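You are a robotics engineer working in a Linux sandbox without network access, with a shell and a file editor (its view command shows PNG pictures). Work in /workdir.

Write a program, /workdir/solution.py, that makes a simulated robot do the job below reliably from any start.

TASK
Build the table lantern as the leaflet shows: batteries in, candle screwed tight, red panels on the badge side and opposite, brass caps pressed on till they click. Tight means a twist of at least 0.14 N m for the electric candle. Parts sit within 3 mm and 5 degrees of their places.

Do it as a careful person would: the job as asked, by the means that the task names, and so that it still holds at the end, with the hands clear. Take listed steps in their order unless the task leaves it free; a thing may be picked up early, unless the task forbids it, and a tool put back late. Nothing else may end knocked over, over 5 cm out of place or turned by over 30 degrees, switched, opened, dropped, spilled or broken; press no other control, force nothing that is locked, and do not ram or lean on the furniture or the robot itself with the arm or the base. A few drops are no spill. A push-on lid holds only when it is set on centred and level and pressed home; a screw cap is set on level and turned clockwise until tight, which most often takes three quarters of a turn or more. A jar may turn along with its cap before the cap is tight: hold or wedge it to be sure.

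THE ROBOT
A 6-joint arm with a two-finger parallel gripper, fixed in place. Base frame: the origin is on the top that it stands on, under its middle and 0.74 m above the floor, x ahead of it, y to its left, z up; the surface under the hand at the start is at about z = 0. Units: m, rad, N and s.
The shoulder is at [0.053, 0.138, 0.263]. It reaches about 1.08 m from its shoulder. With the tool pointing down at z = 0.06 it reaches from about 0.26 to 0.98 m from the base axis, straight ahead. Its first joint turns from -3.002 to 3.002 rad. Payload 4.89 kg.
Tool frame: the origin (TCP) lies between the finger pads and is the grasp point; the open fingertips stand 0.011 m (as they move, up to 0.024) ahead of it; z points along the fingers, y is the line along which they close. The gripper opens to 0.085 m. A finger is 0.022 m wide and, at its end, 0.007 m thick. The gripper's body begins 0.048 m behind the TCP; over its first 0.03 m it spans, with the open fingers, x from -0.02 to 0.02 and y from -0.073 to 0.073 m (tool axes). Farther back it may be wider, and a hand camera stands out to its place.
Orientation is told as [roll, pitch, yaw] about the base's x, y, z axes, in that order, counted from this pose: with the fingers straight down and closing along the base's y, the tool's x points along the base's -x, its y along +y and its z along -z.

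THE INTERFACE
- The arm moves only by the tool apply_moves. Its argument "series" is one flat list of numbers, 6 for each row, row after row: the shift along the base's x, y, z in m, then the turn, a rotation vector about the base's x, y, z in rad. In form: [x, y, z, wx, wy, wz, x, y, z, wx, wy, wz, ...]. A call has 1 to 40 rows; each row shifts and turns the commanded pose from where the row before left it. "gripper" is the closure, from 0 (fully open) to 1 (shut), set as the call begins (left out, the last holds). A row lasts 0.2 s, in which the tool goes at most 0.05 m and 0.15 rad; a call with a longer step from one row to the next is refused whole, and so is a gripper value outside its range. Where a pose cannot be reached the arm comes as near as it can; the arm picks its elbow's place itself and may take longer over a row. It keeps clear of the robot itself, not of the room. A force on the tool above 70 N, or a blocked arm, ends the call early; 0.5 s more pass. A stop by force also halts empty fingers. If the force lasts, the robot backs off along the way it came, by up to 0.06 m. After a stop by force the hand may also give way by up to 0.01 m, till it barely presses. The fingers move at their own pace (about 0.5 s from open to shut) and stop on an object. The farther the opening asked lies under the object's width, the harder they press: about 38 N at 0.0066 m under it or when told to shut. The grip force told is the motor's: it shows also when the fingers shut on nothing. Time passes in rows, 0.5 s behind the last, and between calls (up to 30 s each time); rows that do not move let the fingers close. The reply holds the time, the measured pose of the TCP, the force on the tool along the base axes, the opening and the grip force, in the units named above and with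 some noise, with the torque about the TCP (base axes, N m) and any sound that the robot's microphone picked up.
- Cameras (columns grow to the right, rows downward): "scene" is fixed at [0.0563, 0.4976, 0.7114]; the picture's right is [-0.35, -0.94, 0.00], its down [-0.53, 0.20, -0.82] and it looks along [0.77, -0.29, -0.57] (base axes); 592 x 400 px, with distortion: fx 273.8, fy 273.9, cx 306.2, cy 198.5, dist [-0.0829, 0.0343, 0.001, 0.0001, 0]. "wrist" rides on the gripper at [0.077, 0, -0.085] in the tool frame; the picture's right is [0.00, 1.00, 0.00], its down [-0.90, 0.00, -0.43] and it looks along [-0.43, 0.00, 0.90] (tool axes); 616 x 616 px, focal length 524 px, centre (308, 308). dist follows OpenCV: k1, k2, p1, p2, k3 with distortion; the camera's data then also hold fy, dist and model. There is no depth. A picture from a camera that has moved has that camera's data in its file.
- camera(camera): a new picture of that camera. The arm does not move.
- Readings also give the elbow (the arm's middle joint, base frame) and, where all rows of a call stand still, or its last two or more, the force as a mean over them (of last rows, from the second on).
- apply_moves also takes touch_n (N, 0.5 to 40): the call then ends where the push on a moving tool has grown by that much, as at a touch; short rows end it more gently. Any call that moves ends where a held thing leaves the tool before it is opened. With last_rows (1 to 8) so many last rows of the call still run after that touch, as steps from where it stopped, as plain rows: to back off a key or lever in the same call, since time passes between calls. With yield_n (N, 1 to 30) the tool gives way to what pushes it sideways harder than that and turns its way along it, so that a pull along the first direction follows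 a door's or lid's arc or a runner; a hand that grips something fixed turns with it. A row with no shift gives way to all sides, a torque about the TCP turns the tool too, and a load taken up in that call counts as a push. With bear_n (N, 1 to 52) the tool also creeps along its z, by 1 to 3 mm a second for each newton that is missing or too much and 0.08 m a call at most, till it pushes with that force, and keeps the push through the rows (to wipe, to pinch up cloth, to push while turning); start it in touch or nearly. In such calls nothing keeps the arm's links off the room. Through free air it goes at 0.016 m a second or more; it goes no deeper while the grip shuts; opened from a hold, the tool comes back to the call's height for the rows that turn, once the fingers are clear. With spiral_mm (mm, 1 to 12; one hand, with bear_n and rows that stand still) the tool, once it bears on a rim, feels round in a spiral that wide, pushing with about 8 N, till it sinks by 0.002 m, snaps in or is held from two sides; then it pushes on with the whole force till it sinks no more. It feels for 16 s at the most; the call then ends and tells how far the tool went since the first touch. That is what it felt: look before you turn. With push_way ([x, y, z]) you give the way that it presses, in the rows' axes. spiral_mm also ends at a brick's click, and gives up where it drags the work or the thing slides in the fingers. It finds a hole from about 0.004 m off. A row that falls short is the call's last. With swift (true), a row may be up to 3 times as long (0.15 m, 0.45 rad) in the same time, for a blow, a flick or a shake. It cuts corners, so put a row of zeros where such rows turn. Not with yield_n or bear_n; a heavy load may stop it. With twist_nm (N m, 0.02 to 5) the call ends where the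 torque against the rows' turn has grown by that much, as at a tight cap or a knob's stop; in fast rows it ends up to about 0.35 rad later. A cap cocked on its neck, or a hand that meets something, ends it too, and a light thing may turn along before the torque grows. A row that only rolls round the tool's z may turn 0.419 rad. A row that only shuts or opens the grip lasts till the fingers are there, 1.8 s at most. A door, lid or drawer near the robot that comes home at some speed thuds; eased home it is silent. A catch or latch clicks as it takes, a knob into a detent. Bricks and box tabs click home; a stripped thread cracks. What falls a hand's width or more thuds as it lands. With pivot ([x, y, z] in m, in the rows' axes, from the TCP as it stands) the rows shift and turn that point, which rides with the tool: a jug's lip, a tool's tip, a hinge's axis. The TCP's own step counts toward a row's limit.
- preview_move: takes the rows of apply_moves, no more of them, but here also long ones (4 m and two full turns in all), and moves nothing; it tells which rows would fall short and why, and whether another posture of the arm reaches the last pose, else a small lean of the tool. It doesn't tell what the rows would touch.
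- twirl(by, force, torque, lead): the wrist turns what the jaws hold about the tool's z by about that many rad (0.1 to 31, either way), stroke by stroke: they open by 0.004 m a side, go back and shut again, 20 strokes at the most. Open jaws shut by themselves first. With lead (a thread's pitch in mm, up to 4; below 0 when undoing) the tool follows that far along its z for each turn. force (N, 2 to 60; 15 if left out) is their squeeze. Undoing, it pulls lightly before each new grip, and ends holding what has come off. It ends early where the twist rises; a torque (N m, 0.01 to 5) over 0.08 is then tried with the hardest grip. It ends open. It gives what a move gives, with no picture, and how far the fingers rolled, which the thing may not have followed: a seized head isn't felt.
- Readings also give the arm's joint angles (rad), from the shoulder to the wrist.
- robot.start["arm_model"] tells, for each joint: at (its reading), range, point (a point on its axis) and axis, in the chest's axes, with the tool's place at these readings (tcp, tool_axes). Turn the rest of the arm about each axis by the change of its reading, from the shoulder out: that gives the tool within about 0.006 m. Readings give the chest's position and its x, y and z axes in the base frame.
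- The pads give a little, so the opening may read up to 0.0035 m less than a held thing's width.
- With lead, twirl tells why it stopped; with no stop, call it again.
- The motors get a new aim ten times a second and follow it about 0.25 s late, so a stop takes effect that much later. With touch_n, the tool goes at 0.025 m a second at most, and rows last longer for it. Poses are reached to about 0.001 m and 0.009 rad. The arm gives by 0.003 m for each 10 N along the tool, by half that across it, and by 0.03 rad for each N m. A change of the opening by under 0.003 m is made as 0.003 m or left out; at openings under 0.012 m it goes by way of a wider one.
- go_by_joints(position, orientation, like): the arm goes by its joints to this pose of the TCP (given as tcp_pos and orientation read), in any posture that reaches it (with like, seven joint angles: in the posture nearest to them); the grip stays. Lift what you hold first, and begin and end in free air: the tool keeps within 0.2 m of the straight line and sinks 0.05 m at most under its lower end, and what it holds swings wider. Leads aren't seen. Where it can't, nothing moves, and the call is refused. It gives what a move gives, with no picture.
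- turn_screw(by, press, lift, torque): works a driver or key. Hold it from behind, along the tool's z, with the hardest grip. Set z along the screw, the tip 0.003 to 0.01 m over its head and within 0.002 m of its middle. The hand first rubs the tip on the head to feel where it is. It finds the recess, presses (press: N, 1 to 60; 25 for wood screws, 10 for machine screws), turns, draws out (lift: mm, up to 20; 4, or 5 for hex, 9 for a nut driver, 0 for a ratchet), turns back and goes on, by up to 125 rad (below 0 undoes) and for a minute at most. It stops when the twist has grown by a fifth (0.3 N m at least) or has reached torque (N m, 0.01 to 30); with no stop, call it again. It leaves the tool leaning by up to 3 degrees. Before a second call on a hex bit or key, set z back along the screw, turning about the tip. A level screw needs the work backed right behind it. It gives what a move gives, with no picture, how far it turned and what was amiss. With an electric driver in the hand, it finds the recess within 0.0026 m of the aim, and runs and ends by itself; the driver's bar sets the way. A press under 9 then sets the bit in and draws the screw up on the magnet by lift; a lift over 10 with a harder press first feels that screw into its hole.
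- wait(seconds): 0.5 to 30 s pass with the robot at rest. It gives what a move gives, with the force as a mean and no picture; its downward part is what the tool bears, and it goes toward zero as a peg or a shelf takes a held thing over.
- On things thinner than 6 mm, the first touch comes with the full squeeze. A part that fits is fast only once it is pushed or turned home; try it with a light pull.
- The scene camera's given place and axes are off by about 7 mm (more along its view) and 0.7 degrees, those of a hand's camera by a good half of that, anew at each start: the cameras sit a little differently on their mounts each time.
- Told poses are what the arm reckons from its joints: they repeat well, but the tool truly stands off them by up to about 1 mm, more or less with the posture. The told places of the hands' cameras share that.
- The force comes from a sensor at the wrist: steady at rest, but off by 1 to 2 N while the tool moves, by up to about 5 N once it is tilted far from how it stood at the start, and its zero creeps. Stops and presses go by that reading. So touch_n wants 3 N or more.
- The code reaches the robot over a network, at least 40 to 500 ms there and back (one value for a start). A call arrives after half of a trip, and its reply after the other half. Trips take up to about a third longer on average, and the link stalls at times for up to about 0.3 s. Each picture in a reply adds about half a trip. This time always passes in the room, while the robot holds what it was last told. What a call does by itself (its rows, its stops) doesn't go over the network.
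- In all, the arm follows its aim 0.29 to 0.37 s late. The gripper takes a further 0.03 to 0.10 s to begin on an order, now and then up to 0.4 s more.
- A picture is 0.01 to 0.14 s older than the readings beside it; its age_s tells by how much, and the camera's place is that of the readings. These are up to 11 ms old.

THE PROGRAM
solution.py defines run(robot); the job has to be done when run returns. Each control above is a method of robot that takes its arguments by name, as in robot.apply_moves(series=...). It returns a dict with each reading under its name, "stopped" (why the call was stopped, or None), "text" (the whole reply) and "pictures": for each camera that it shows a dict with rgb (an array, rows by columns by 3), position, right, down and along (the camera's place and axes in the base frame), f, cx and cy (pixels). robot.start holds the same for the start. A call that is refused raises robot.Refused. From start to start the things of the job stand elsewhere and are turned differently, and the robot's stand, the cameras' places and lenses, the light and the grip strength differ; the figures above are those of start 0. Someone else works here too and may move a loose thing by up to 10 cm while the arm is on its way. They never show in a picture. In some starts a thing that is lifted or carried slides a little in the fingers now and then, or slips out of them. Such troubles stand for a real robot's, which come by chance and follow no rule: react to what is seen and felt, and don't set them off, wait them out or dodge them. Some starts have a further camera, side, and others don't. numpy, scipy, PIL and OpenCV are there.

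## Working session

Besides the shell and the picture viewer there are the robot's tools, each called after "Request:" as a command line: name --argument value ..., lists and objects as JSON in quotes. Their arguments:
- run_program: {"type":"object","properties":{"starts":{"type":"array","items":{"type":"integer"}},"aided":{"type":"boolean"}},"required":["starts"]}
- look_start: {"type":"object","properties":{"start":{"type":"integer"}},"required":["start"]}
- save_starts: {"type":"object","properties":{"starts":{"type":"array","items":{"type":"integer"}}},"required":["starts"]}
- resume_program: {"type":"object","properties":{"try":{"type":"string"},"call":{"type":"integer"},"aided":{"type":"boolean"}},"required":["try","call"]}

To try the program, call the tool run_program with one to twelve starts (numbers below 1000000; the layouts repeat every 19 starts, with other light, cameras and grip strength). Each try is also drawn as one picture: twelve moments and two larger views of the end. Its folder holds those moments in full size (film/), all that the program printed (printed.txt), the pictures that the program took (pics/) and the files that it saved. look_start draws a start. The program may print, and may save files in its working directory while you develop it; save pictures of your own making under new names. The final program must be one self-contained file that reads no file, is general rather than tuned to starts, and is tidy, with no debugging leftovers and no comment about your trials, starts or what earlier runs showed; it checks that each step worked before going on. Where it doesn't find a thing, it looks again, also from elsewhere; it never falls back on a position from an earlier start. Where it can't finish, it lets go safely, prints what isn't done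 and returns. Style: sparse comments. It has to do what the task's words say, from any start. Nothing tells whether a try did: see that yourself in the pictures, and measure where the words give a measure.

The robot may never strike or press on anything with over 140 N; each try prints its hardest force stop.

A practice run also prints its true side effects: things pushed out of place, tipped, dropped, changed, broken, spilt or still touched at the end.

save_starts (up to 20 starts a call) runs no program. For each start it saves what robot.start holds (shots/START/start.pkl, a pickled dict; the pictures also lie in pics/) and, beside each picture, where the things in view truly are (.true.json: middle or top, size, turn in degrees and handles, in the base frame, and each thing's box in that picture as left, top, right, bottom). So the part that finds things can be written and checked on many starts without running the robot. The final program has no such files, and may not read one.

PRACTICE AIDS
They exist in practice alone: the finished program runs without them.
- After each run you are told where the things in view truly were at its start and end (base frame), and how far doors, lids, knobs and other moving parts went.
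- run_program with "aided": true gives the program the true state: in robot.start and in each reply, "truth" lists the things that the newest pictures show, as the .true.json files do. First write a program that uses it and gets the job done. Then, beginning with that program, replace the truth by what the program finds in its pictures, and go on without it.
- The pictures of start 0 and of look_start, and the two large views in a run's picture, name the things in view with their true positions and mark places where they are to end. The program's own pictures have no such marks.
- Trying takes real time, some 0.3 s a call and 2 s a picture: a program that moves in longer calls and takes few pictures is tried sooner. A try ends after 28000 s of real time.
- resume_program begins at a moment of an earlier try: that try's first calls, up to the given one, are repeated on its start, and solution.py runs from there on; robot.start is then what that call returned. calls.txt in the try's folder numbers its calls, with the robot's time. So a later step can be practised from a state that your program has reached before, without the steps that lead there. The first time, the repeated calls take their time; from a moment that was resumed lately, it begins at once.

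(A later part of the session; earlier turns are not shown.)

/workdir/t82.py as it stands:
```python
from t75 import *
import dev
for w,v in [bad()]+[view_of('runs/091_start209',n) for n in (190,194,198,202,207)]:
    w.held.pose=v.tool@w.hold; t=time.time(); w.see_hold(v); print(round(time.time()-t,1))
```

```bash
cd /workdir && cat t75.py && cat build.py && sed -n 1,360p src/j_handler.py
```

```text
from t74 import *
def bad():
    w,v=view_of('runs/084_start1037',137)
    f='runs/083_start1037/pics/160_wrist'; j=json.load(open(f+'.json')); j['rgb']=cv2.imread(f+'.png')[...,::-1]
    tool=told_pose(j)@inverse(v.told)@v.tool
    return w,View(j,w.lens,tool,.048)
def wide(w,view,da=.04,steps=28,step=.001):
    part,tool,others=w.held,view.tool,w.scene.but(w.held)
    part.pose=tool@w.hold
    pads = backed(tool, 0.01 - fingertip(w.held_width))
    swung = [shifted(pads @ turned(EY, da * k) @ inverse(pads) @ part.pose, -0.008 * EZ) for k in range(-steps, steps + 1)]
    return max((fit(part.shape, T, [view], (0.001, 0.0005, 0.001, 0.004, 0.02, 0.004), others, pads, 0.002)
                for T in likeliest(part.shape, swung, [view], others, 0.012, step, [EZ,unit(np.cross(EZ,tool[:3,1]))])[:4]), key=lambda f: f.support)
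if __name__=='__main__':
    ims=[]
    for w,v in [bad()]+[view_of('runs/'+d,n) for d,n in (('053_start180',133),('055_start189',155),('054_start186',132),('084_start1018',147),('084_start1018',171))]:
        f,s,pads=both(w,v); t=time.time(); x=wide(w,v); t=time.time()-t
        print(*[f'{diff(inverse(pads)@g.pose@inverse(w.held.pose)@pads)} {g.score:.2f} {g.count} |' for g in (f,s,x)],round(t,1))
        im=np.ascontiguousarray(v.rgb[...,::-1])
        for T,c in((f.pose,(0,0,255)),(x.pose,(0,255,0))):
            for u in visible_edges(w.held.shape,T,v,[])[1]: cv2.circle(im,tuple(np.round(u).astype(int)),1,c,-1)
        ims.append(im[140:,70:546])
    cv2.imwrite('v/a.png',np.vstack([np.hstack(ims[:3]),np.hstack(ims[3:])]))
"""build.py [final | script.py [run_dir call]]"""
import glob,sys,pickle,re
s=''.join(open(f).read() for f in sorted(glob.glob('/workdir/src/[a-y]_*.py')))
a=sys.argv[1:]
if not a or a[0]=='final':
    s=''.join(l for l in s.splitlines(True) if not l.rstrip().endswith('# DEV'))
else:
    s+='\n\n'+open('/workdir/harness.py').read()
    if len(a)>1:
        d=glob.glob(f'/workdir/runs/{a[1]}*')[0]; n=int(a[2])
        f=glob.glob(f'{d}/st{n:03d}.pkl'); st=pickle.load(open(f[0],'rb')) if f else pickle.load(open(f'{d}/v{n:03d}.pkl','rb'))['state']
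        s+=f'\nSTATE={st!r}\nCALLS[0]={n}\n'
    else: s+='\nSTATE=None\n'
    s+=open(a[0]).read()
open('/workdir/solution.py','w').write(s)


# ---------------------------------------------------------------- handling things

class Handler(Finder):
    def __init__(self, robot):
        super().__init__(robot)
        self.held_width, self.tried = 0.0, []

    def planner(self, part):
        return Planner(part, self.scene.but(part), self.scene.table, self.tried)

    def close_on(self, tool, grip):
        """Goes in from the standoff and shuts the fingers. Backs out again unless they meet the grip's width."""
        arm, opening = self.arm, self.arm.width
        stopped = arm.through((backed(tool, STANDOFF - 0.01), 0.005), (backed(tool, 0.004), 0.005), (tool, 0.002), touch_n=6)
        if not stopped or apart(arm.tool, tool)[0] < 0.003:
            arm.grip(0)
            log('  gripped', arm.width, diff(inverse(tool) @ arm.tool), arm.force, arm.reading['grasp_force'])  # DEV
            if max(grip.least - 0.005, 0.5 * grip.least) < arm.width < min(grip.width + 0.005, 1.5 * grip.width):
                return True
            arm.grip(opening)
        arm.line(backed(tool, STANDOFF), 0.01)
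        return False

    def take(self, part, move):
        arm, grip = self.arm, move.grip
        log('TAKE', part.kind, desc(part.pose), move.cost, joints_for(move.start @ grip.tool))  # DEV
        part.pose = move.start
        self.tried.append(part.pose @ grip.tool)
        self.open_to(move.opening)
        self.go(backed(part.pose @ grip.tool, STANDOFF))
        self.confirm(part, self.snap())
        if self.space(part).gap(part.pose @ grip.tool) < -0.001:
            raise Trouble(f"no room for the fingers at the {part.kind}")
        by_thin_edges = part.kind == "strip" and grip.least > 0.03
        if not self.close_on(shifted(part.pose @ grip.tool, -0.002 * by_thin_edges * EZ), grip):
            self.forget(part)
            raise Trouble(f"the fingers missed the {part.kind}")
        error = inverse(arm.tool) @ part.pose @ grip.tool
        self.held, self.held_width, self.felt_empty = part, min(arm.width, grip.least), []
        self.hold = pose(error[:3, 3] * (1, 0, 1), rot(rotvec(error[:3, :3]) * EY)) @ inverse(grip.settled)
        if part.kind in PLATES and not part.astray and part.pose[2, 2] < np.cos(0.06):
            self.unwedge(part)
        arm.shift(0.03 * part.way_up, 0.005)
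        self.check_grip()

    def unwedge(self, plate):
        """Rights a held plate that leans so far in its slot that it would jam."""
        pivot = plate.pose @ pose(0.007 * EZ)
        righting = level(*pivot[:3, 3], heading(pivot[:3, 0])) @ inverse(pivot)
        self.arm.line(righting @ self.arm.aim, 0.003)
        plate.pose = righting @ plate.pose

    @property
    def grip_lost(self):
        return self.arm.width < 0.5 * self.held_width

    @property
    def held_by_sides(self):
        return abs(self.hold[1, 2]) < 0.1

    def check_grip(self):
        if self.held and self.grip_lost:
            part, self.held = self.held, None
            part.pose = self.arm.tool @ self.hold
            self.forget(part)
            raise Trouble(f"the {part.kind} slipped out of the fingers")

    def see_hold(self, view):
        """Corrects how the part sits in the fingers, also where it has slid. Too little of a cap shows to tell that."""
        part, tool, others = self.held, view.tool, self.scene.but(self.held)
        pads = backed(tool, 0.01 - fingertip(self.held_width))
        found = fit(part.shape, part.pose, [view], (0.001, 0.0005, 0.0003, 0.004, 0.02, 0.004), others, pads, 0.002)
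        log('  hold', diff(inverse(pads) @ found.pose @ inverse(part.pose) @ pads), found.score, found.count)  # DEV
        if part.kind not in ROUND or (part.kind != "cap" and self.held_by_sides):
            far = found.score < (0.4 if part.kind in ROUND else 0.15)
            steps, span, ways = 55 if far else 15, 0.012, [EZ]
            if part.kind == "candle":
                span, ways = 0.026 if far else 0.012, [EZ, np.cross(EZ, tool[:3, 1])]
            swung = [shifted(pads @ turned(EY, 0.02 * k) @ inverse(pads) @ part.pose, -0.008 * EZ) for k in range(-steps, steps + 1)]
            slid = max((fit(part.shape, T, [view], (0.001, 0.0005, 0.001, 0.004, 0.02, 0.004), others, pads, 0.002)
                        for T in likeliest(part.shape, swung, [view], others, span, 0.001, ways)[:4]),
                       key=lambda f: f.support)
            if slid.support > found.support + 0.75:
                log('  SLID', diff(inverse(pads) @ slid.pose @ inverse(part.pose) @ pads), slid.score, slid.count)  # DEV
                found = slid
        if found.score > 0.4:
            part.pose, self.hold = found.pose, inverse(tool) @ found.pose

    def check_hold(self, goal):
        """Makes sure that the held part can still be lowered straight to the goal. Returns the view taken."""
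        self.check_grip()
        view = self.snap()
        self.see_hold(view.without_load())
        if apart(self.held.pose, goal)[1] > 0.3 or joints_for(self.over(goal, 0), LEEWAY / 2) is None:
            raise Trouble(f"the {self.held.kind} has turned in the fingers")
        return view

    def release(self):
        arm = self.arm
        self.held, self.base_checked = None, False
        arm.grip(self.held_width + 0.008)
        arm.fly(straight(arm.aim, backed(arm.tool, RETREAT), 0.02))

    def over(self, goal, height):
        """The tool's pose with the held part this far over the goal."""
        return shifted(goal, height * EZ) @ inverse(self.hold)

    def height_over(self, goal):
        return (self.arm.tool @ self.hold - goal)[2, 3]

    def lower(self, goal, *stages):
        """Lowers the held part through these heights, each with its stride, until it meets something."""
        gentle = 6 if self.held.kind in PLATES else 10
        self.arm.through(*[(self.over(goal, height), stride) for height, stride in stages], touch_n=gentle)
        log('  lower', diff(inverse(goal) @ self.arm.tool @ self.hold), self.arm.force)  # DEV

    def enter(self, goal, inside, feel_round):
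        """Lowers the held part past the rim of its seat. Returns whether it got below that height."""
        self.lower(goal, (self.height_over(goal) - 0.002, 0.002), (inside - 0.007, 0.002))
        if feel_round and self.height_over(goal) > inside:
            self.check_grip()
            self.arm.follow([self.arm.aim] * 2, bear_n=8, spiral_mm=3, push_way=[0.0, 0.0, -1.0])
            log('  spiral', diff(inverse(goal) @ self.arm.tool @ self.hold), self.arm.force)  # DEV
        return self.height_over(goal) < inside

    def bring_home(self, goal):
        """Takes a part that has entered its seat to the bottom. Returns whether it is deep enough to be let go."""
        kind = self.held.kind
        if kind != "battery" and self.height_over(goal) > 0.003 and not self.grip_lost:
            self.lower(goal, (0.002, 0.005), (-0.008, 0.002))
        if kind in ROUND and self.height_over(goal) > 0.003 and not self.grip_lost:
            self.push(self.over(goal, 0), 30 if kind == "battery" else 12, lambda: self.height_over(goal) < 0.001)
        return kind in ("battery", "cap") or self.grip_lost or self.height_over(goal) < (0.02 if kind in PLATES else 0.007)

    def push(self, target, limit, arrived):
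        """Bears down by steps, steering against the arm's sideways give, until arrived() or the force limit."""
        arm, idle = self.arm, self.arm.force[2]
        for _ in range(80):
            if arrived() or arm.force[2] - idle > limit:
                break
            if arm.shift(np.r_[0.6 * (target - arm.tool)[:2, 3], -0.0025]):
                break
            log('    push', (arm.tool - target)[:3, 3] * 1e3, arm.force)  # DEV
        done = arrived()
        arm.line(arm.tool, 0.005)
        return done

    def aim_at(self, place, height):
        """Hovers over a place on the lantern until a picture agrees, and returns that place as seen."""
        for _ in range(3):
            self.arm.line(self.over(self.base.pose @ place, height), 0.005, touch_n=6)
            seen = self.see_lantern(self.check_hold(self.base.pose @ place))
            self.move_lantern(seen)
            if near(self.held.pose, shifted(seen @ place, height * EZ), 0.004, 0.04):
                break
        return seen @ place

    def insert(self, seats):
        """Puts the held part into one of these seats, or down again if this grip won't do."""
        part = self.held
        entry, clear = ENTRY[part.kind], CLEAR[part.kind]
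        _, k, goal = self.planner(part).putting([self.base.pose @ seat.pose for seat in seats], clear + HEADROOM,
                                                inverse(self.hold), self.held_width, 0.002)
        if goal is None or not self.held_by_sides:
            self.set_down()
            raise Trouble(f"the {part.kind} has to be taken anew")
        place = inverse(self.base.pose) @ goal
        log('PUT', SEATS.index(seats[k]), joints_for(self.over(goal, 0)))  # DEV
        self.tried.append(self.over(goal, 0))
        self.go(self.over(goal, clear + HEADROOM))
        hover = entry if part.kind == "candle" else clear
        for attempt in range(3):
            goal = self.aim_at(place, hover + 0.006)
            self.arm.clicked = False
            if self.enter(goal, INSIDE[part.kind], attempt > 0 or part.kind == "candle") and self.bring_home(goal):
                part.seat, part.pose = seats[k], self.base.pose @ place
                part.secured = part.kind not in ROUND and not self.grip_lost and abs(self.height_over(goal)) < 0.0015
                return self.release()
            hover = entry if self.height_over(goal) < entry + 0.003 else max(clear, self.height_over(goal))
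        self.arm.line(self.over(goal, clear + HEADROOM), 0.005)
        self.set_down()
        raise Trouble(f"the {part.kind} does not go into its seat")

    def set_down(self, place=None):
        """Puts the held part at this place, or else where it can rest."""
        arm, part, planner = self.arm, self.held, self.planner(self.held)
        for places in (planner.resting_places() if place is None else [place], planner.as_it_lies(planner.free_spots())):
            goal = planner.putting(places, 0.03, inverse(self.hold), self.held_width, 0.002)[2]
            if goal is not None:
                break
        else:
            raise Trouble(f"nowhere to put the {part.kind} down")
        log('DOWN', desc(goal))  # DEV
        self.tried += [goal, self.over(goal, 0)]
        self.go(self.over(goal, 0.03))
        foot = np.r_[Thing(part.kind, goal).centre[:2], self.scene.z + 0.005]
        for rack in self.scene.all("panel rack") + self.scene.all("strip rack"):
            if rack.shape.distance(carry(inverse(rack.pose), [foot]))[0] < 0:
                self.put_in_slot(rack, goal)
                return
        self.check_hold(goal)
        arm.through((self.over(goal, 0.005), 0.005), (self.over(goal, -0.008), 0.001), touch_n=4)
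        log('  down', diff(inverse(goal) @ arm.tool @ self.hold), arm.force)  # DEV
        part.pose = goal
        self.release()
        if part.kind not in ROUND:
            self.withdraw()
            self.forget(part)

    def put_in_slot(self, rack, goal):
        """Stands the held plate in a slot of a rack, and sees how it leans there."""
        part, top = self.held, rack.pose @ pose(rack.shape.bounds[1][2] * EZ)
        for attempt in range(3):
            self.arm.line(self.over(goal, 0.022), 0.005, touch_n=6)
            view = self.check_hold(goal)
            seen = fit(RACK_TOP, top, [view], (0.002, 0.002, 0.0002, 0, 0, 0.01), self.scene.but(rack), reach=0.003)
            log('  rack', diff(inverse(top) @ seen.pose), seen.score, seen.count)  # DEV
            aim = seen.pose @ inverse(top) @ goal if seen.support > 1.5 else goal
            if self.enter(aim, 0.006, attempt > 0):
                break
        part.pose = goal
        self.release()
        views = [self.snap()]
        with contextlib.suppress(Blocked):
            views.append(self.look(carry(goal, part.shape.cloud), 0.25, views, [part]))
        found = fit_racked(part, views, self.scene.but(part))
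        log('  racked', diff(inverse(goal) @ found.pose), found.score, found.count)  # DEV
        if found.score > least_score(part.kind):
            part.pose = found.pose
        else:
            self.forget(part)

    def shove(self, part, stroke):
        """Moves a fallen part with the fingertips."""
        arm, dragging = self.arm, len(stroke.poses) == 2
        log('SHOVE', part.kind, dragging, desc(part.pose), desc(stroke.poses[0]), desc(stroke.poses[-1]))  # DEV
        self.tried.append(stroke.tool)
        self.open_to(stroke.opening)
        self.go(stroke.approach[0])
        if not arm.line(stroke.approach[1], 0.005, touch_n=4) or dragging:
            touched = arm.line(shifted(stroke.tool, 0.008 * stroke.direction), 0.002, touch_n=4)
            log('  touched', bool(touched), (arm.tool - stroke.tool)[:3, 3] * 1e3, arm.force)  # DEV
            if touched and dragging:
                arm.shift(-0.0025 * EZ)
                log('  bearing', arm.force)  # DEV
                arm.line(shifted(stroke.poses[1], (arm.aim - stroke.tool)[:3, 3]), 0.005, touch_n=15)
            elif touched and apart(arm.tool, stroke.tool)[0] < 0.007:
                arm.follow(stroke.poses)
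        log('  shoved', (arm.tool - stroke.poses[-1])[:3, 3] * 1e3, arm.force)  # DEV
        arm.through((shifted(arm.aim, 0.008 * EZ), 0.002), (shifted(arm.aim, 0.04 * EZ), 0.01))
        self.forget(part)
        self.withdraw()

    def press(self, part):
        """Pushes a seated part home with the shut fingers."""
        arm = self.arm
        self.open_to(0)
        ridge = np.linspace(-0.015, 0.015, 31) if part.kind in ("panel", "strip", "frame") else np.zeros(1)
        top = carry(part.seat.pose, ridge[:, None] * EX + part.shape.bounds[1][2] * EZ)
        spot, space = carry(self.base.pose, top.mean(0)), self.space(part)
        rise = max(INSIDE[part.kind] + 0.008, HEADROOM) * EZ
        for lean in (0, 0.12, 0.24, 0.36):
            axes = rot(EZ * bearing(spot)) @ rot(-EY * lean)
            poses = [backed(pose(spot - 0.009 * EZ, axes @ rot(EZ * yaw) @ DOWN), fingertip(0) + 0.009)
                     for yaw in np.arange(12) * PI / 6]
            costs = [awkwardness(space, T, shifted(T, rise)) + 0.05 * apart(T, arm.aim)[1] for T in poses]
            if min(costs) < np.inf:
                break
        else:
            raise Trouble(f"no way to press on the {part.kind}")
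        touching = inverse(self.base.pose) @ poses[np.argmin(costs)]
        self.go(shifted(self.base.pose @ touching, rise))
        self.move_lantern(self.see_lantern(self.snap()))
        touching = self.base.pose @ touching

        def proud():
            ahead = carry(inverse(arm.tool) @ self.base.pose, top)
            return ahead[np.all(np.abs(ahead[:, :2]) < (0.011, 0.007), axis=1), 2].min(initial=1) - fingertip(0)

        def home():
            if part.kind == "cap":
                return arm.clicked and proud() < 0.0016
            return proud() < (0.0003 if part.kind == "battery" else 0.001)

        arm.through((shifted(touching, 0.015 * EZ), 0.004), (shifted(touching, -0.008 * EZ), 0.0015), touch_n=4)
        log('PRESS', part.kind, lean, proud() * 1e3)  # DEV
        present = proud() > -0.004
        done = present and (home() or self.push(touching, 50 if part.kind in ROUND else 20, home) or proud() < 0.0012)
        log('  pressed', done, proud() * 1e3)  # DEV
        arm.fly(straight(arm.aim, shifted(touching, rise), 0.01))
        if not present:
            self.felt_empty.append(part.seat)
            self.forget(part)
        if not done:
            raise Trouble(f"the {part.kind} is not home")

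    def screw(self, candle):
        """Turns the candle clockwise, stroke by stroke, until it holds the twist."""
        arm, grip, opening = self.arm, grips(candle)[0], 0.064
        self.open_to(opening)

        def stroke():
            space, spot = self.space(candle), carry(candle.pose, grip.tool[:3, 3])
            poses = [pose(spot, rot(-EZ * a) @ DOWN) for a in np.arange(52) * PI / 13]
            runs = [list(run) for free, run in itertools.groupby(poses, lambda T: space.gap(T) > 0.004) if free]
            if not runs or max(map(len, runs)) < 3:
                raise Trouble("no room to turn the candle")
            return max(runs, key=len)

        self.go(backed(stroke()[0], STANDOFF))
        self.see_candle(candle)
        way, total, twist = stroke(), 0.0, 0.0
        idle = arm.twist
        if not self.close_on(way[0], grip):
            self.forget(candle)
            raise Trouble("the candle is not on its socket")
        while True:
            start = arm.reading["joint angles"][-1]
            sinking = [shifted(T, -THREAD_PITCH * k / 26 * EZ) for k, T in enumerate(way)]
            if arm.follow(sinking[1:], twist_nm=0.1):
                while twist < TIGHT and joints_for(way[-1])[5] - arm.reading["joint angles"][-1] > 0.07:
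                    arm.follow([arm.aim @ turned(EZ, 0.06)])
                    twist = arm.twist - idle
                    log('  twist', total + arm.reading["joint angles"][-1] - start, twist)  # DEV
            total += arm.reading["joint angles"][-1] - start
            log('SCREW', total, arm.twist - idle, arm.force)  # DEV
            arm.grip(opening)
            if twist >= TIGHT or total > 8 * PI:
                break
            way = [shifted(T, (sinking[-1] - way[-1])[:3, 3]) for T in way]
            arm.fly(way[::-1])
            idle = arm.twist
            arm.grip(0)
        arm.fly(straight(arm.aim, backed(arm.aim, STANDOFF), 0.02))
        candle.pose = self.base.pose @ pose(0.0355 * EZ)
        if twist < TIGHT or self.see_candle(candle) < THREAD_PITCH:
            raise Trouble("the candle does not tighten")

    def slide(self, thing, T):
        """Draws the base or the leaflet over the table to this pose."""
        T = level(*T[:2, 3], thing.pose[2, 3], heading(T[:3, 0]))
        arm, move = self.arm, self.planner(thing).slide(T) or self.planner(thing).slide(T, margin=-0.003)
        if move is None:
            raise Trouble(f"no way to move the {thing.kind}")
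        log('SLIDE', thing.kind, desc(thing.pose), desc(T))  # DEV
        self.tried.append(thing.pose @ move.grip.tool)
        self.open_to(move.opening)
        self.go(backed(thing.pose @ move.grip.tool, STANDOFF))
        if thing is self.base:
            self.move_lantern(self.see_lantern(self.snap()))
        if not self.close_on(thing.pose @ move.grip.tool, move.grip):
            if thing is not self.base:
                self.forget(thing)
            raise Trouble(f"the fingers missed the {thing.kind}")
        hold = inverse(arm.tool) @ thing.pose
        stopped = arm.line(T @ inverse(thing.pose) @ arm.aim, 0.004, touch_n=25 if thing is self.base else 8)
        reached = arm.tool @ hold
        thing.pose = level(*reached[:2, 3], self.scene.z, heading(reached[:3, 0]))
```

```bash
cd /workdir && cat t74.py | head -20; cat t68.py | head -30; ls dev.py; head -c 600 dev.py; sed -i 's/^import dev$/import dev; dev.diff = diff/' t82.py && python3 t82.py
```

```text
from t72 import *
def shape(p):
    s = Shape(3).lathe([(0, 24), (p['zc'], 24)]).circle((0, 0, 0), 24, -1, True).circle((0, 0, 0), 20, -1)
    s.circle((0,0,p['zs']),24,0,True).circle((0,0,p['zc']),24,1,True).circle((0,0,p['zt']),p['rt'])
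    s.spacing=1.5
    s.lathe([(p['zt'], p['r0']), (p['z1'], p['r1']), (p['z2'],p['r2']), (p['z3'], p['r3'])]).circle((0,0,p['z3']),p['r3'])
    return s.drum(0, p['zc'], 24).drum(0, p['zt'], p['rt']).drum(70, 86, 2.4).drum(70, 95, 0.5)
P=dict(zc=68,zs=52,zt=70,rt=22,r0=2.5,z1=78,r1=5.5,z2=86,r2=4,z3=96,r3=.6)
def cviews():
    for d in sorted(glob.glob('runs/0[5-8]*')):
        if not os.path.exists(d+'/log.txt'): continue
        kind=None
        for l in open(d+'/log.txt'):
            m=re.search(r'TAKE (\w+)',l)
            if m: kind=m[1]
            if ('  hold ' in l or ' confirm ' in l) and kind=='candle':
                n=int(l[1:].split()[0])
                if os.path.exists(f'{d}/v{n:03d}.pkl'):
                    w,v=view_of(d,n); c=w.scene.all('candle')[0]; yield d[5:]+f':{n}',w,v,c
if __name__=='__main__':
"""cap direction: cases (view, right pose, others) from dev runs' pre-grasp pictures"""
from wk import *
import os,json
def view_of(d,n):
    p=pickle.load(open(f'{d}/v{n:03d}.pkl','rb')); w=worker(os.path.basename(d),n)
    s=p['state']; restore(w,s); T=p['told']
    pic=dict(rgb=cv2.imdecode(p['jpg'],1),position=T[:3,3],right=T[:3,0],down=T[:3,1],along=T[:3,2],f=p['f'],cx=p['mid'][0]+.5,cy=p['mid'][1]+.5)
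    return w,View(pic,w.lens,p['tool'],p['width'])
def cases(pat='runs/05[0-58]_*'):
    for d in sorted(glob.glob(pat)):
        if not os.path.exists(d+'/log.txt'): continue
        L=open(d+'/log.txt').read().splitlines()
        for a,b in zip(L,L[1:]):
            m=re.search(r'TAKE cap \(([-\d.]+),([-\d.]+),.*tilt 9',a)
            if m and 'confirm' in b:
                n=int(b[1:].split()[0]); w,v=view_of(d,n)
                cap=min(w.scene.all('cap'),key=lambda t:np.hypot(*(t.pose[:2,3]*1e3-(float(m[1]),float(m[2])))))
                yield f'{d[5:]}:{n}',w,v,cap
def bad():
    for n in (432,464,498):
        f=f'runs/060_start1019/pics/{n}_wrist'; j=json.load(open(f+'.json')); j['rgb']=cv2.imread(f+'.png')[...,::-1]
        C=told_pose(j); R=np.c_[[0,1,0],[-.9,0,-.43],[-.43,0,.9]]; R=R/np.linalg.norm(R,axis=0); tool=C@inverse(pose(CAMERA,R))
        w=Builder.__new__(Builder); w.lens=Lens(); w.scene=Scene((),Table()); w.scene.table.z=.0204
        v=View(j,w.lens,tool,.034); w.lens.cast=np.median(v.logs[150:230,200:400].reshape(-1,3),0)
        px={432:(311,312),464:(303,303),498:(308,308)}[n]; ray=C[:3,:3]@np.r_[(px-v.middle)/v.focal,1]; c=C[:3,3]+ray*(.0294-C[2,3])/ray[2]
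        z=unit(ray*(1,1,0)); T=pose(c-.0103*z,np.c_[np.cross(np.cross(z,EZ),z),np.cross(z,EZ),z])
        cap=Thing('cap',T); w.scene.things.append(cap); yield f'1019:{n}',w,v,cap
BORE=Shape(1).circle((0,0,0),4,-1)
FLIP=pose(.0207*EZ,rot(EX*PI))
def dark(T,v,things):
dev.py
import glob,pickle,time,sys
for _f in sorted(glob.glob('/workdir/src/[a-y]_*.py')): exec(compile(open(_f).read(),_f,'exec'))
from mont import mont
log=print
np.set_printoptions(suppress=True,linewidth=160,precision=4)
def loadv(f,lens):
    d=pickle.load(open(f,'rb')); v=View(d,lens,pose(d['tcp'],d['R']),d.get('width',0.085)); v.truth=d.get('truth'); return v
def desc(T): return f'({T[0,3]*1e3:.1f},{T[1,3]*1e3:.1f},{T[2,3]*1e3:.1f}) yaw {np.degrees(heading(T[:3,0] if abs(T[2,2])>.7 else T[:3,2])):.1f} tilt {np.degrees(np.arccos(np.clip(T[2,2],-1,1))):.1f}'
def draw(v,things,sc=1,gam=0.7,others  hold d(0.3,-0.2,0.0)mm r(-0,-23,-0) 0.04752828518629017 208
  SLID d(2.6,0.1,11.7)mm r(0,-392,3) 0.7601879735676537 197
2.3
  hold d(0.4,-0.7,-0.0)mm r(-1,4,-1) 0.08536822699979683 120
  SLID d(2.6,0.1,24.5)mm r(-7,3,-7) 0.7791159480148789 180
2.4
  hold d(-0.7,-0.2,0.1)mm r(-0,2,-0) 0.04899422512769844 110
  SLID d(2.2,0.1,24.6)mm r(-8,-41,-9) 0.7540178838625684 187
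2.3
  hold d(0.1,-0.8,0.0)mm r(-1,-1,-1) 0.061966208464125726 120
  SLID d(1.5,0.0,23.4)mm r(-6,-82,-7) 0.7194982258221299 208
2.5
  hold d(-1.3,0.2,-0.1)mm r(0,15,0) 0.07114730935966246 110
  SLID d(2.3,-0.2,23.6)mm r(-3,-89,-4) 0.7243297881301937 209
2.5
  hold d(-0.7,-0.2,0.1)mm r(-0,5,0) 0.09047441357895525 110
  SLID d(-3.6,-0.1,21.6)mm r(-7,-375,-11) 0.8008809283755289 225
2.4
```

```bash
cd /workdir && cat alldry.sh && (timeout 1500 ./alldry.sh > alldry.out 2>&1 &) ; sed -n 360,420p src/j_handler.py; cat src/k_job.py; nproc
```

```text
#!/bin/bash
cd /workdir
python3 dry.py 025_start38 025_start39 025_start40 025_start43 025_start45 025_start46 026_start47 026_start48 026_start50 026_start51 026_start52 026_start53 026_start56 030_start63 030_start66 030_start68 030_start73 030_start74 030_start76 > o1.txt 2>&1 &
python3 dry.py 034_start120 034_start121 034_start122 034_start123 034_start124 034_start125 043_start126 043_start127 043_start128 043_start129 043_start130 043_start131 044_start132 044_start133 044_start134 044_start135 044_start136 045_start137 045_start139 045_start142 > o2.txt 2>&1
wait; cat o1.txt o2.txt | sed "s/'leaflet'/L/g; s/{'the lantern is built': 1}/ok/" | cut -c1-200
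        thing.pose = level(*reached[:2, 3], self.scene.z, heading(reached[:3, 0]))
        log('  slid', desc(thing.pose), arm.force)  # DEV
        arm.grip(move.opening)
        arm.fly(straight(arm.aim, backed(arm.tool, RETREAT), 0.02))
        if thing is not self.base:
            self.see_leaflet(thing)
        if stopped:
            raise Trouble(f"the {thing.kind} met something")

    def get_clear(self):
        """Backs the hand out of a tight spot after a step has failed."""
        arm, space = self.arm, self.space()
        if space.gap(arm.tool) < 0.003 or np.linalg.norm(arm.force) > 10:
            ways = [shifted(arm.tool, 0.04 * EZ)] + ([] if self.held else [backed(arm.tool, 0.04)])
            arm.line(max(ways, key=space.gap), 0.005, touch_n=20)


# ---------------------------------------------------------------- the job

class Builder(Handler):
    def __init__(self, robot):
        super().__init__(robot)
        self.making_room = [self.place_base, self.place_base, self.clear_caps]
        self.chores = [self.take_stock, *self.making_room]
        self.leaflet_due, self.unsettled = {}, False

    def seats_for(self, part):
        """The empty seats that suit a part, the farthest first."""
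        return sorted((seat for seat in self.free_seats(part.kind) if seat.red == part.red),
                      key=lambda seat: -np.hypot(*(self.base.pose @ seat.pose)[:2, 3]))

    def goals(self, part):
        return [self.base.pose @ seat.pose for seat in self.seats_for(part)], CLEAR[part.kind] + HEADROOM

    def take_stock(self):
        views = self.look_round()
        for leaflet in self.scene.all("leaflet"):
            if shoulder_gap(leaflet) < 0.011:
                self.nudge(leaflet)
                views = self.look_round()
        self.find_parts(views)

    def nudge(self, leaflet):
        """Draws the leaflet just out of the circle that the arm's shoulder sweeps."""
        steps = itertools.product(np.arange(-10, 11) * 0.01, np.arange(-3, 4) * 0.006, np.arange(-3, 4) * 0.04)
        planner = self.planner(leaflet)
        for T in planner.slides(steps, lambda P: shoulder_gap(Thing("leaflet", P)) > 0.02):
            if planner.slide(T):
                if not near(T, leaflet.pose, 0.015, 0.1):
                    self.leaflet_due.setdefault(None, leaflet.pose)
                return self.slide(leaflet, T)

    def place_base(self):
        """Slides the base to where it has room. It may not follow fully, so this chore comes twice."""
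        T = roomy_place(self.base, self.scene.but(self.base), self.scene.table)
        if max(apart(T, self.base.pose)) > 0.005:
            self.slide(self.base, T)
            self.base_moved = True

    def follow_lantern(self):
        """Finds the lantern again. If the bare base has gone elsewhere, room has to be made anew."""
        before = self.base.pose
        self.find_lantern()
        if not self.seated and not near(before, self.base.pose, 0.015, 0.15):
            self.chores = list(self.making_room)

    def clear_caps(self):
        """Moves away caps that the finished lantern would shut in."""
        walls = lantern(self.base.pose, "post", "panel", "strip", "frame")
        staying = [t for t in self.scene.things if t.kind not in NEEDED] + walls
        for cap in self.scene.all("cap"):
            if not Planner(cap, staying, self.scene.table).can_take():
                move = self.planner(cap).detour(*self.goals(cap), walls)
                if move:
                    self.take(cap, move)
                    self.set_down(move.end)

    def pick(self, parts):
        """Takes one of these parts for its seat, or else puts one in a handier place. Returns whether it did."""
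        for part in parts:
            move = self.planner(part).move(part.pose, *self.goals(part))
            if move:
                self.take(part, move)
                return True
        for part in parts:
            move = self.planner(part).handier(*self.goals(part))
            if move:
                self.take(part, move)
                self.set_down(move.end)
                return True
        return False

    def fetch(self, kind):
        """Takes a part of this kind, or else brings one nearer to being taken. Fallen parts come first."""
        parts = sorted((t for t in self.scene.all(kind) if not t.seat), key=lambda t: -np.hypot(*t.pose[:2, 3]))
        fallen = [part for part in parts if part.astray]
        if self.pick(fallen) or self.pick([part for part in parts if not part.astray]):
            return
        if self.make_way(parts, lambda planner: planner.first_move(*self.goals(planner.part))):
            return
        for part in fallen:
            stroke = self.planner(part).stroke()
            if stroke:
                self.shove(part, stroke)
                return
        if not self.make_way(fallen, Planner.stroke):
            for part in parts:
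                part.astray = kind not in ROUND
            raise Trouble(f"no {kind} can be reached")

    def make_way(self, parts, solve):
        """Draws the leaflet aside if that opens a way to one of the parts. Returns whether it did."""
        for part, leaflet in itertools.product(parts, self.scene.all("leaflet")):
            T = self.planner(part).leaflet_aside(leaflet, solve)
            if T is not None:
                self.leaflet_due.setdefault(None if part.kind in ("frame", "cap") else "frame", leaflet.pose)
                self.slide(leaflet, T)
                return True
        return False

    def return_leaflet(self, stage):
        """Puts the leaflet where it is due once this kind of part is next, or at the end for None."""
        self.slide(self.scene.all("leaflet")[0], self.leaflet_due[stage])
        del self.leaflet_due[stage]

    def secure(self, part):
        """Screws or presses a seated part home."""
        if part.kind == "candle":
            self.screw(part)
        else:
            self.press(part)
        part.secured = True

    def short_of(self, kind):
        """Whether a missing part has to be sought now. Small ones can wait until their fellows are seated."""
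        known = self.scene.all(kind)
        return len(known) < NEEDED[kind] and (kind not in ROUND or all(t.seat for t in known))

    def step(self):
        """Does the next thing that the job needs. Returns False once nothing is left."""
        loose = [t for t in self.seated if not t.secured]
        kind = next((seat.kind for seat in self.free_seats()), None)
        if self.base_moved and self.take_stock not in self.chores:
            self.follow_lantern()
        elif self.held and self.held.kind == kind and not self.chores:
            self.insert(self.seats_for(self.held))
        elif self.held:
            self.set_down()
        elif self.last_seen:
            self.restock(next(iter(self.last_seen)))
        elif self.chores:
            self.chores[0]()
            self.chores.pop(0)
        elif loose:
            self.secure(loose[0])
        elif kind in self.leaflet_due:
            self.return_leaflet(kind)
        elif kind is None:
            return False
        elif self.short_of(kind):
            self.restock(kind)
        else:
            self.fetch(kind)
        return True

    def attempt(self, action, *arguments):
        """The action's result, or True after printing why it failed."""
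        try:
            return action(*arguments)
        except (Trouble, self.arm.robot.Refused) as trouble:
            print("setback:", trouble)
            log('SETBACK', trouble)  # DEV
            self.unsettled = True
            return True

    def recover(self):
        """Takes stock after a setback. Where the arm has touched something, the leaflet's place is in doubt."""
        self.attempt(self.check_grip)
        self.attempt(self.get_clear)
        if self.arm.leant:
            self.attempt(self.withdraw)
            self.last_seen["leaflet"] = None
        self.unsettled = self.arm.leant = False

    def build(self):
        done = fruitless = 0
        while fruitless < PATIENCE and self.attempt(self.step):
            fruitless += 3 if self.unsettled else 1
            if self.unsettled or self.arm.leant:
                self.recover()
            if sum(t.secured for t in self.seated) > done:
                done, fruitless, self.tried = done + 1, 0, []
            save(self)  # DEV

    def finish(self):
        if self.held:
            self.attempt(self.set_down)
        for stage in ("frame", None):
            if stage in self.leaflet_due and not self.held:
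                self.attempt(self.return_leaflet, stage)
        self.attempt(self.withdraw)
        home = [t.seat for t in self.seated if t.secured]
        missing = collections.Counter(seat.kind for seat in SEATS if seat not in home)
        undone = [f"{count} x {kind} not fitted" for kind, count in missing.items()]
        undone += ["leaflet not put back"] * bool(self.leaflet_due)
        print("not done: " + ", ".join(undone) if undone else "the lantern is built")


def run(robot):
    builder = Builder(robot)
    builder.build()
    builder.finish()
2
```

```bash
cd /workdir && cat src/i_finder.py; cat e9.py; cat full.py; cat harness.py
```

```text
# ---------------------------------------------------------------- keeping track of things

class Finder(Worker):
    def __init__(self, robot):
        super().__init__(robot)
        self.base, self.base_moved, self.base_checked = None, False, False
        self.last_seen, self.felt_empty, self.surveys = {}, [], 0

    @property
    def seated(self):
        return [t for t in self.scene.things if t.seat]

    def free_seats(self, kind=None):
        taken = [t.seat for t in self.seated]
        return [seat for seat in SEATS if seat not in taken and kind in (None, seat.kind)]

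    def fresh_survey(self):
        """Views of the whole table. A swing to the right brings the shoulder forward, so the leaflet is sought first."""
        offset, views, unsure = (0.0, 0.15, -0.15)[self.surveys % 3], [], not self.scene.all("leaflet")
        self.surveys += 1
        self.withdraw()
        self.open_to(OPEN)
        for arcs in SURVEY:
            if views and not self.lens.cast.any():
                self.lens.cast = table_colour(views)
            if views and unsure:
                self.scene.find_leaflet(Plan(views, *WORK_AREA))
            views += self.survey(arcs, offset)
        if not views:
            raise Blocked("no place to look from")
        return views

    def look_round(self):
        self.lens.error = np.eye(4)
        views = self.fresh_survey()
        self.base = self.scene.find_base(Plan(views, *WORK_AREA), self.lens)
        if self.base is None:
            raise Trouble("the lantern's base is not to be seen")
        self.find_large_things(Plan(views, *WORK_AREA))
        if not self.scene.all("leaflet") and self.surveys < 3:
            raise Trouble("the leaflet is not to be seen")
        return views

    def find_parts(self, views):
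        views += self.calibrate(views)
        plan = Plan(views, *WORK_AREA)
        self.find_large_things(plan)
        for kind in ("frame", "holder"):
            self.scene.add_found(kind, self.scene.find_flat(kind, plan), 1)
        for kind in ("candle", "battery", "cap"):
            self.follow_hints(kind, views)
        log('\n' + '\n'.join('  ' + t.kind + ' ' + desc(t.pose) for t in self.scene.things))  # DEV
        turned_right = facing_badge(self.base.pose, views, self.scene.but(self.base))
        unseen = ["badge"] * (turned_right is None) + [kind for kind in RACKS if not self.scene.all(kind)]
        if unseen:
            raise Trouble(f"the {unseen[0]} is not to be seen")
        self.base.pose, self.base_moved = turned_right, False
        for part in self.scene.all("post") + self.scene.all("panel"):
            views += self.read_marks(part, views)

    def find_large_things(self, plan):
        scene = self.scene
        scene.things, scene.table.z = [self.base] + scene.all("leaflet"), self.base.pose[2, 3]
        scene.find_leaflet(plan)
        for kind in RACKS:
            scene.find_rack(kind, plan)
        scene.table.find_outline(plan.views, scene.things)

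    def calibrate(self, views):
        """Learns the table's height and colour and the camera's mounting from views round the base."""
        base, others, close = self.base, self.scene.but(self.base), []
        top = carry(base.pose, base.shape.edges[::8, 0])
        for _ in range(4):
            close.append(self.look(top, 0.27, close, [base]))
        for reach in (0.012, 0.003):
            base.pose = fit(base.shape, base.pose, views + close, (0.01, 0.01, 0.01, 0, 0, 0.1), others,
                            reach=reach, lens=self.lens).pose
        for view in close:
            self.see_lantern(view)
        base.pose[2, 3] = self.scene.table.z = self.feel_height() - 0.035
        for reach in (0.005, 0.002):
            base.pose = fit(base.shape, base.pose, views + close, (0.01, 0.01, 0, 0.002, 0.002, 0.1), others,
                            reach=reach, lens=self.lens).pose
        log('felt base', desc(base.pose), self.lens.error[:3, 3] * 1e3, rotvec(self.lens.error[:3, :3]) * 1e3)  # DEV
        base.pose = level(*base.pose[:3, 3], heading(base.pose[:3, 0]))
        turn = np.linspace(0, 4 * PI, 120)
        ring = carry(base.pose, np.c_[np.cos(turn), np.sin(turn), 0 * turn] * np.linspace(0.12, 0.14, 120)[:, None])
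        tints = tint_at(ring, views + close, self.scene.things)
        warmth = tints[:, 0] - tints[:, 2]
        self.lens.cast = self.lens.cast + np.median(tints[warmth < np.percentile(warmth, 60)], axis=0)
        return close

    def feel_height(self):
        """Touches the base's top with the shut fingers and returns its height."""
        self.open_to(0)
        spots = [carry(self.base.pose, (0.033 * a, 0.033 * b, 0.035)) for a, b in CORNERS]
        poses = [pose(spot + (fingertip(0) + 0.012) * EZ, rot(EZ * yaw) @ DOWN)
                 for spot in spots for yaw in np.arange(8) * PI / 4]
        above = max(poses, key=self.space(self.base).gap)
        self.go(shifted(above, 0.04 * EZ))
        self.see_lantern(self.snap())
        touched = self.arm.through((above, 0.005), (shifted(above, -0.025 * EZ), 0.001), touch_n=4)
        height = self.arm.tool[2, 3] - fingertip(0)
        self.arm.fly(straight(self.arm.aim, shifted(above, 0.05 * EZ)))
        if not touched or abs(height - spots[0][2]) > 0.008:
            raise Trouble("the base is not where it was seen")
        self.see_lantern(self.snap())
        return height

    def follow_hints(self, kind, views):
        """Adds the round things that these views hint at and that close looks from two sides bear out."""
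        scene, visited, added = self.scene, [], []
        for hint in scene.find_round(kind, views):
            guess, close = Thing(kind, hint.pose), []
            if len(scene.all(kind)) == NEEDED[kind] or hint.score < CHANCE or len(visited) > 7:
                break
            if scene.room_for(guess) and all(np.linalg.norm(guess.centre - spot) > 0.04 for spot in visited):
                visited.append(guess.centre)
                with contextlib.suppress(Blocked):
                    for _ in range(2):
                        close.append(self.look(carry(guess.pose, guess.shape.cloud), 0.25, close))
                fits = [f for f in scene.find_round(kind, close) if near(f.pose, hint.pose, 0.1, 4)]
                if fit(guess.shape, hint.pose, close, ON_TABLE, scene.things).support > -1:
                    fits.append(hint)
                added += scene.add_found(kind, fits, NEEDED[kind])
                log('  hint', kind, desc(hint.pose), hint.score, '->', max([f.score for f in fits], default=0.0), [desc(t.pose) for t in added[-1:]])  # DEV
        return added

    def read_marks(self, part, views):
        """Reads a panel's colour or where a post's grooves lie. Returns the closer views that this took."""
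        closer = []
        while len(closer) < 6:
            if part.kind == "panel":
                reading = part.red = is_red(part.pose, views + closer, self.scene.things)
            else:
                reading = facing_grooves(part.pose, views + closer, self.scene.but(part), both=len(closer) < 3)
                part.pose = part.pose if reading is None else reading
            if reading is not None:
                log('  marks', part.kind, len(closer))  # DEV
                return closer
            closer.append(self.look(part.centre[None] + 0.03 * EZ, 0.3, closer, [part]))
        self.forget(part)
        raise Trouble(f"the sides of a {part.kind} are not to be seen")

    def lantern_shape(self):
        back = inverse(self.base.pose)
        return Assembly([(t.shape, back @ t.pose) for t in [self.base] + self.seated])

    def move_lantern(self, T):
        change = level(*T[:2, 3], self.scene.z, heading(T[:3, 0])) @ inverse(self.base.pose)
        for thing in [self.base] + self.seated:
            thing.pose = change @ thing.pose

    def see_lantern(self, view):
        """The base's pose as this view shows it. A poor view will do only after a check from elsewhere."""
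        found = fit(self.lantern_shape(), self.base.pose, [view], (0.002, 0.002, 0.0002, 0, 0, 0.01),
                    self.scene.but(self.base, *self.seated), reach=0.003)
        log('  lantern', diff(inverse(self.base.pose) @ found.pose), found.score, found.count)  # DEV
        if found.support > 1.5:
            return found.pose
        if self.base_checked:
            return self.base.pose
        self.base_moved = True
        raise Trouble("the lantern does not show where it was")

    def find_lantern(self):
        base, views = self.base, []
        shape, others = self.lantern_shape(), self.scene.but(base, self.held, *self.seated)
        for _ in range(4):
            views.append(self.look(base.pose[None, :3, 3] + 0.1 * EZ, 0.38, views, [base] + self.seated))
            plan, fits = Plan(views, base.pose[:2, 3] - 0.3, base.pose[:2, 3] + 0.3), []
            for T in plan.matches(shape, level(0, 0, self.scene.z), PI / 2, 4) + [base.pose]:
                nearest = min((T @ turned(EZ, k * PI / 2) for k in range(4)), key=lambda P: apart(P, base.pose)[1])
                badged = facing_badge(nearest, views, others)
                fits.append(fit(shape, nearest if badged is None else badged, views, ON_TABLE, others, reach=0.006))
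            best = max(fits, key=lambda f: f.score * (f.count > 100))
            log('find lantern', desc(best.pose), best.score, best.count)  # DEV
            if best.score > 0.42 and len(views) > 1:
                self.move_lantern(best.pose)
                self.base_moved, self.base_checked = False, True
                return
        raise Trouble("the lantern is not to be seen")

    def see_candle(self, candle):
        """Checks that the candle sits level on its socket. Returns how far it has gone down the thread."""
        view = self.snap()
        self.move_lantern(self.see_lantern(view))
        place = self.base.pose @ candle.seat.pose
        found, sits = fit_on_socket(place, [view], self.scene.but(candle))
        log('  candle', diff(inverse(place) @ found.pose), found.score, found.count)  # DEV
        if not sits or found.score < least_score("candle"):
            self.forget(candle)
            raise Trouble("the candle does not sit level on its socket")
        return (place - found.pose)[2, 3]

    def forget(self, thing):
        self.last_seen[thing.kind] = np.r_[thing.centre[:2], self.scene.z]
        self.scene.things.remove(thing)

    def see_leaflet(self, leaflet):
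        """Corrects the leaflet's pose after it has been moved."""
        views = []
        with contextlib.suppress(Blocked):
            for end in (-0.12, 0.12):
                views.append(self.look(carry(leaflet.pose, [(end, 0.12, 0.21)]), 0.3, (), [leaflet]))
        found = fit(leaflet.shape, leaflet.pose, views, ON_TABLE, self.scene.but(leaflet), reach=0.012)
        log('  seen', diff(inverse(leaflet.pose) @ found.pose), found.score, found.count)  # DEV
        if found.support > 1:
            leaflet.pose = found.pose

    def restock(self, kind):
        """Looks for a missing thing: round the spot where it was last, then all over the table."""
        spot, views = self.last_seen.pop(kind, None), []
        if kind == "leaflet":
            return self.scene.find_leaflet(Plan(self.fresh_survey(), *WORK_AREA))
        self.open_to(OPEN)
        if spot is not None:
            around = spot + 0.06 * np.array([(a, b, 0.2) for a, b in CORNERS + ((0, 0),)])
            for _ in range(4):
                views.append(self.look(around, 0.3 + 1.2 * SHAPES[kind].radius, views))
                if len(views) > 1 and self.search(kind, views):
                    return
        if not self.search(kind, views + self.fresh_survey()):
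            raise Trouble(f"a {kind} is not to be found")

    def search(self, kind, views):
        """Adds missing things of this kind that show in their rack, in a seat or on the table."""
        scene, wanted, added = self.scene, NEEDED[kind], []
        fits = [(fit_racked(part, views, scene.things), None) for part in scene.empty_slots(kind)]
        for seat in self.free_seats(kind):
            place = self.base.pose @ seat.pose
            if kind == "candle":
                found, sits = fit_on_socket(place, views, scene.things)
                fits.append((found, seat if sits else None))
            else:
                fits.append((fit(SHAPES[kind], place, views, (0.0005, 0.0005, 0.002, 0, 0, 0), scene.things, reach=0.003), seat))
        log('  slots', [(round(f.score, 2), f.count) for f, _ in fits])  # DEV
        for found, seat in sorted(fits, key=lambda pair: -pair[0].score):
            if found.score > 0.55 and found.count > 40 and seat not in self.felt_empty and len(scene.all(kind)) < wanted:
                added.append(Thing(kind, self.base.pose @ seat.pose if seat else found.pose))
                added[-1].seat = seat
                scene.things.append(added[-1])
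        if kind in ROUND:
            added += self.follow_hints(kind, views)
        if kind in MARKINGS and len(scene.all(kind)) < wanted:
            added += scene.add_found(kind, scene.find_astray(kind, views), wanted, astray=True)
        log('search', kind, [desc(t.pose) for t in added])  # DEV
        for part in added:
            if not part.seat and (kind == "panel" or (kind == "post" and part.upright)):
                self.read_marks(part, views)
        return added

    def confirm(self, part, view):
        """Corrects the pose of a part that is about to be taken."""
        before, rest = part.pose, Scene(self.scene.but(part), self.scene.table)
        if part.astray:
            found = fit(part.shape, before, [view], (0.002, 0.002, 0.0007, 0.02, 0.02, 0.04), rest.things)
        elif f"{part.kind} rack" in RACKS:
            found = fit(part.shape, before, [view], (0.001, 0.001, 0.0003, 0.01, 0.003, 0.01), rest.things, before, 0.002)
        else:
            turn = 0 if part.kind in ROUND and part.upright else 0.1
            found = fit(part.shape, before, [view], (0.004, 0.004, 0, 0, 0, turn), rest.things)
        log('  confirm', diff(inverse(before) @ found.pose), found.score, found.count)  # DEV
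        for rival in rest.find_round(part.kind, [view]) if part.kind in ROUND else ():
            other = Thing(part.kind, rival.pose)
            if rival.score > found.score + 0.1 and np.linalg.norm(other.centre - part.centre) < 0.04 and rest.room_for(other):
                log('  rival', desc(rival.pose), rival.score)  # DEV
                found = rival
        if part.kind == "cap":
            found = right_way_round(found, view, rest.things)
        if found.score < least_score(part.kind) - 0.02:
            self.forget(part)
            raise Trouble(f"the {part.kind} is not where it was")
        part.pose = found.pose
        if not near(before, part.pose, 0.007, 0.3):
            raise Trouble(f"the {part.kind} has shifted")
def run(robot):
    w = Builder(Counted(robot))
    while w.chores: w.attempt(w.step)
    if w.base_moved: w.follow_lantern()
    for part in w.scene.all('candle') + w.scene.all('battery'):
        if part.upright: continue
        p = w.planner(part); p.grips = []
        if part.kind == 'battery': p.rough = [g for g in p.rough if abs(carry(g.tool, fingertip(.05) * EZ)[1]) > .003]
        m = p.detour(*w.goals(part))
        if m:
            w.attempt(w.take, part, m)
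            if w.held: w.attempt(w.set_down, m.end)
    att = w.attempt; n = [0]
    def attempt(a, *k):
        r = att(a, *k); n[0] += w.unsettled and a == w.step
        if n[0] > 5 or any(t.secured for t in w.scene.all('candle')): raise SystemError('dev stop')
        return r
    w.attempt = attempt
    try: w.build()
    except SystemError: print('candle tight:', any(t.secured for t in w.scene.all('candle')))
def run(robot):
    w = Builder(Counted(robot))
    if STATE: restore(w, STATE)
    att = w.attempt; n = [0]
    def attempt(a, *k):
        r = att(a, *k); n[0] += w.unsettled and a == w.step
        if n[0] > 14: raise SystemError('dev stop')
        return r
    w.attempt = attempt
    try:
        w.build(); w.finish()
    except SystemError: pass
    except Exception:
        log(traceback.format_exc()); raise
    log('END', w.arm.reading['time_s'], time.process_time())
# ---- development harness
import pickle, time, base64, zlib, traceback
np.set_printoptions(suppress=True, linewidth=200, precision=2)
CALLS = [0]
VERBOSE = [False]
def desc(T): return f'({T[0,3]*1e3:.1f},{T[1,3]*1e3:.1f},{T[2,3]*1e3:.1f}) yaw {np.degrees(heading(T[:3,0] if abs(T[2,2])>.7 else T[:3,2])):.1f} tilt {np.degrees(np.arccos(np.clip(T[2,2],-1,1))):.1f}'
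def diff(T): return 'd(%.1f,%.1f,%.1f)mm r(%.0f,%.0f,%.0f)' % (*T[:3,3]*1e3, *rotvec(T[:3,:3])*1e3)
T0 = time.time()
def log(*a): print(f'[{CALLS[0]} {time.time()-T0:.0f}s]', *[f'{x:.3g}' if isinstance(x, float) else x for x in a], file=LOG, flush=True)
LOG = open('log.txt', 'w')
RAW = open('raw.txt', 'w')
class Counted:
    def __init__(s, robot): s._r = robot; s.start = robot.start; s.Refused = robot.Refused; s.truth = None
    def __getattr__(s, name):
        def call(**k):
            r = getattr(s._r, name)(**k); CALLS[0] += 1
            s.truth = r.get('truth', s.truth)
            if 'tcp_pos' in r:
                ser = np.array(k.get('series', [0]*6)).reshape(-1, 6)
                print(CALLS[0], name[:5], len(ser), ser.sum(0)*1e3, {a: b for a, b in k.items() if a != 'series'}, 't', r['time_s'], np.array(r['tcp_pos'])*1e3, r['orientation'], 'F', r['contact_force'], 'M', r['torque'], 'w', r['width'], r['grasp_force'], r['stopped'], '|', ' '.join(l for l in r['text'].split('\n') if not l.startswith(('time_s', 'tcp_pos', 'orientation', 'contact_force', 'torque', 'width', 'grasp_force', 'joint angles', 'elbow', 'chest'))), file=RAW, flush=True)
            return r
        return call
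_snap = Worker.snap
def snap(self):
    v = _snap(self); v.call = CALLS[0]
    pickle.dump(dict(jpg=cv2.imencode('.jpg', v.rgb, [1, 98, cv2.IMWRITE_JPEG_SAMPLING_FACTOR, cv2.IMWRITE_JPEG_SAMPLING_FACTOR_444])[1], told=v.told, tool=v.tool, width=self.arm.width, f=v.focal, mid=v.middle, state=state(self), truth=self.arm.robot.truth), open('v%03d.pkl' % CALLS[0], 'wb'))
    tr = self.arm.robot.truth
    if tr and self.held:
        tr = tr['things'] if isinstance(tr, dict) else tr
        c = [t for t in tr if self.held.kind in t['name'] and 'rack' not in t['name'] and 'holder' not in t['name'] and 'centre' in t]
        if c:
            t = min(c, key=lambda t: np.linalg.norm(self.held.centre - t['centre'])); d = (t['centre'] - self.held.centre) * 1e3
            log('  true' if np.linalg.norm(d) < 2.2 else '  TRUE', d.round(1), 'tilt', t['tilt'])
    return v
Worker.snap = snap
def state(w):
    th = w.scene.things
    L = lambda v: v.tolist() if isinstance(v, (np.ndarray, np.generic)) else SEATS.index(v) if isinstance(v, Seat) else v
    return dict(err=w.lens.error.tolist(), cast=w.lens.cast.tolist(), z=float(w.scene.z), outline=L(w.scene.table.outline), aim=w.arm.aim.tolist(), held=th.index(w.held) if w.held in th else None, hold=None if w.hold is None else w.hold.tolist(),
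        things=[{k: L(v) for k, v in t.__dict__.items() if k != 'shape'} for t in th], extra={k: L(v) for k, v in w.__dict__.items() if isinstance(v, (bool, int, float, str, np.ndarray)) and k != 'hold'},
        chores=[c.__name__ for c in w.chores], due={k: L(v) for k, v in w.leaflet_due.items()}, last_seen={k: L(v) for k, v in w.last_seen.items()})
def save(w):
    pickle.dump(state(w), open('st%03d.pkl' % CALLS[0], 'wb'))
def restore(w, s):
    w.lens.error, w.lens.cast, w.scene.table.z, w.arm.aim = np.array(s['err']), np.array(s['cast'], np.float32), s['z'], np.array(s['aim'])
    w.scene.things = []; A = lambda d: {k: np.array(v) if isinstance(v, list) else v for k, v in d.items()}
    for d in s['things']:
        t = Thing(d['kind'], None); t.__dict__.update(A(d)); w.scene.things.append(t)
        if t.seat is not None: t.seat = SEATS[t.seat]
    w.base = (w.scene.all('base') or [None])[0]; w.held = None if s['held'] is None else w.scene.things[s['held']]; w.hold = None if s['hold'] is None else np.array(s['hold'])
    if s.get('outline'): w.scene.table.outline = cv2.boxPoints(cv2.minAreaRect(np.array(s['outline'], np.float32)))
    elif w.scene.all('post rack'):
        P = w.scene.all('post rack')[0].pose; P = level(*P[:3, 3], wrap(heading(P[:3, 1]), PI))
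        w.scene.table.outline = carry(P, [(-.27, -.75, 0), (.31, -.75, 0), (.31, .33, 0), (-.27, .33, 0)])[:, :2].astype(np.float32)
    w.__dict__.update(A(s.get('extra', {}))); w.chores = [getattr(w, c) for c in s['chores']]; w.last_seen = A(s['last_seen']); w.leaflet_due = A(s.get('due', {}))
```

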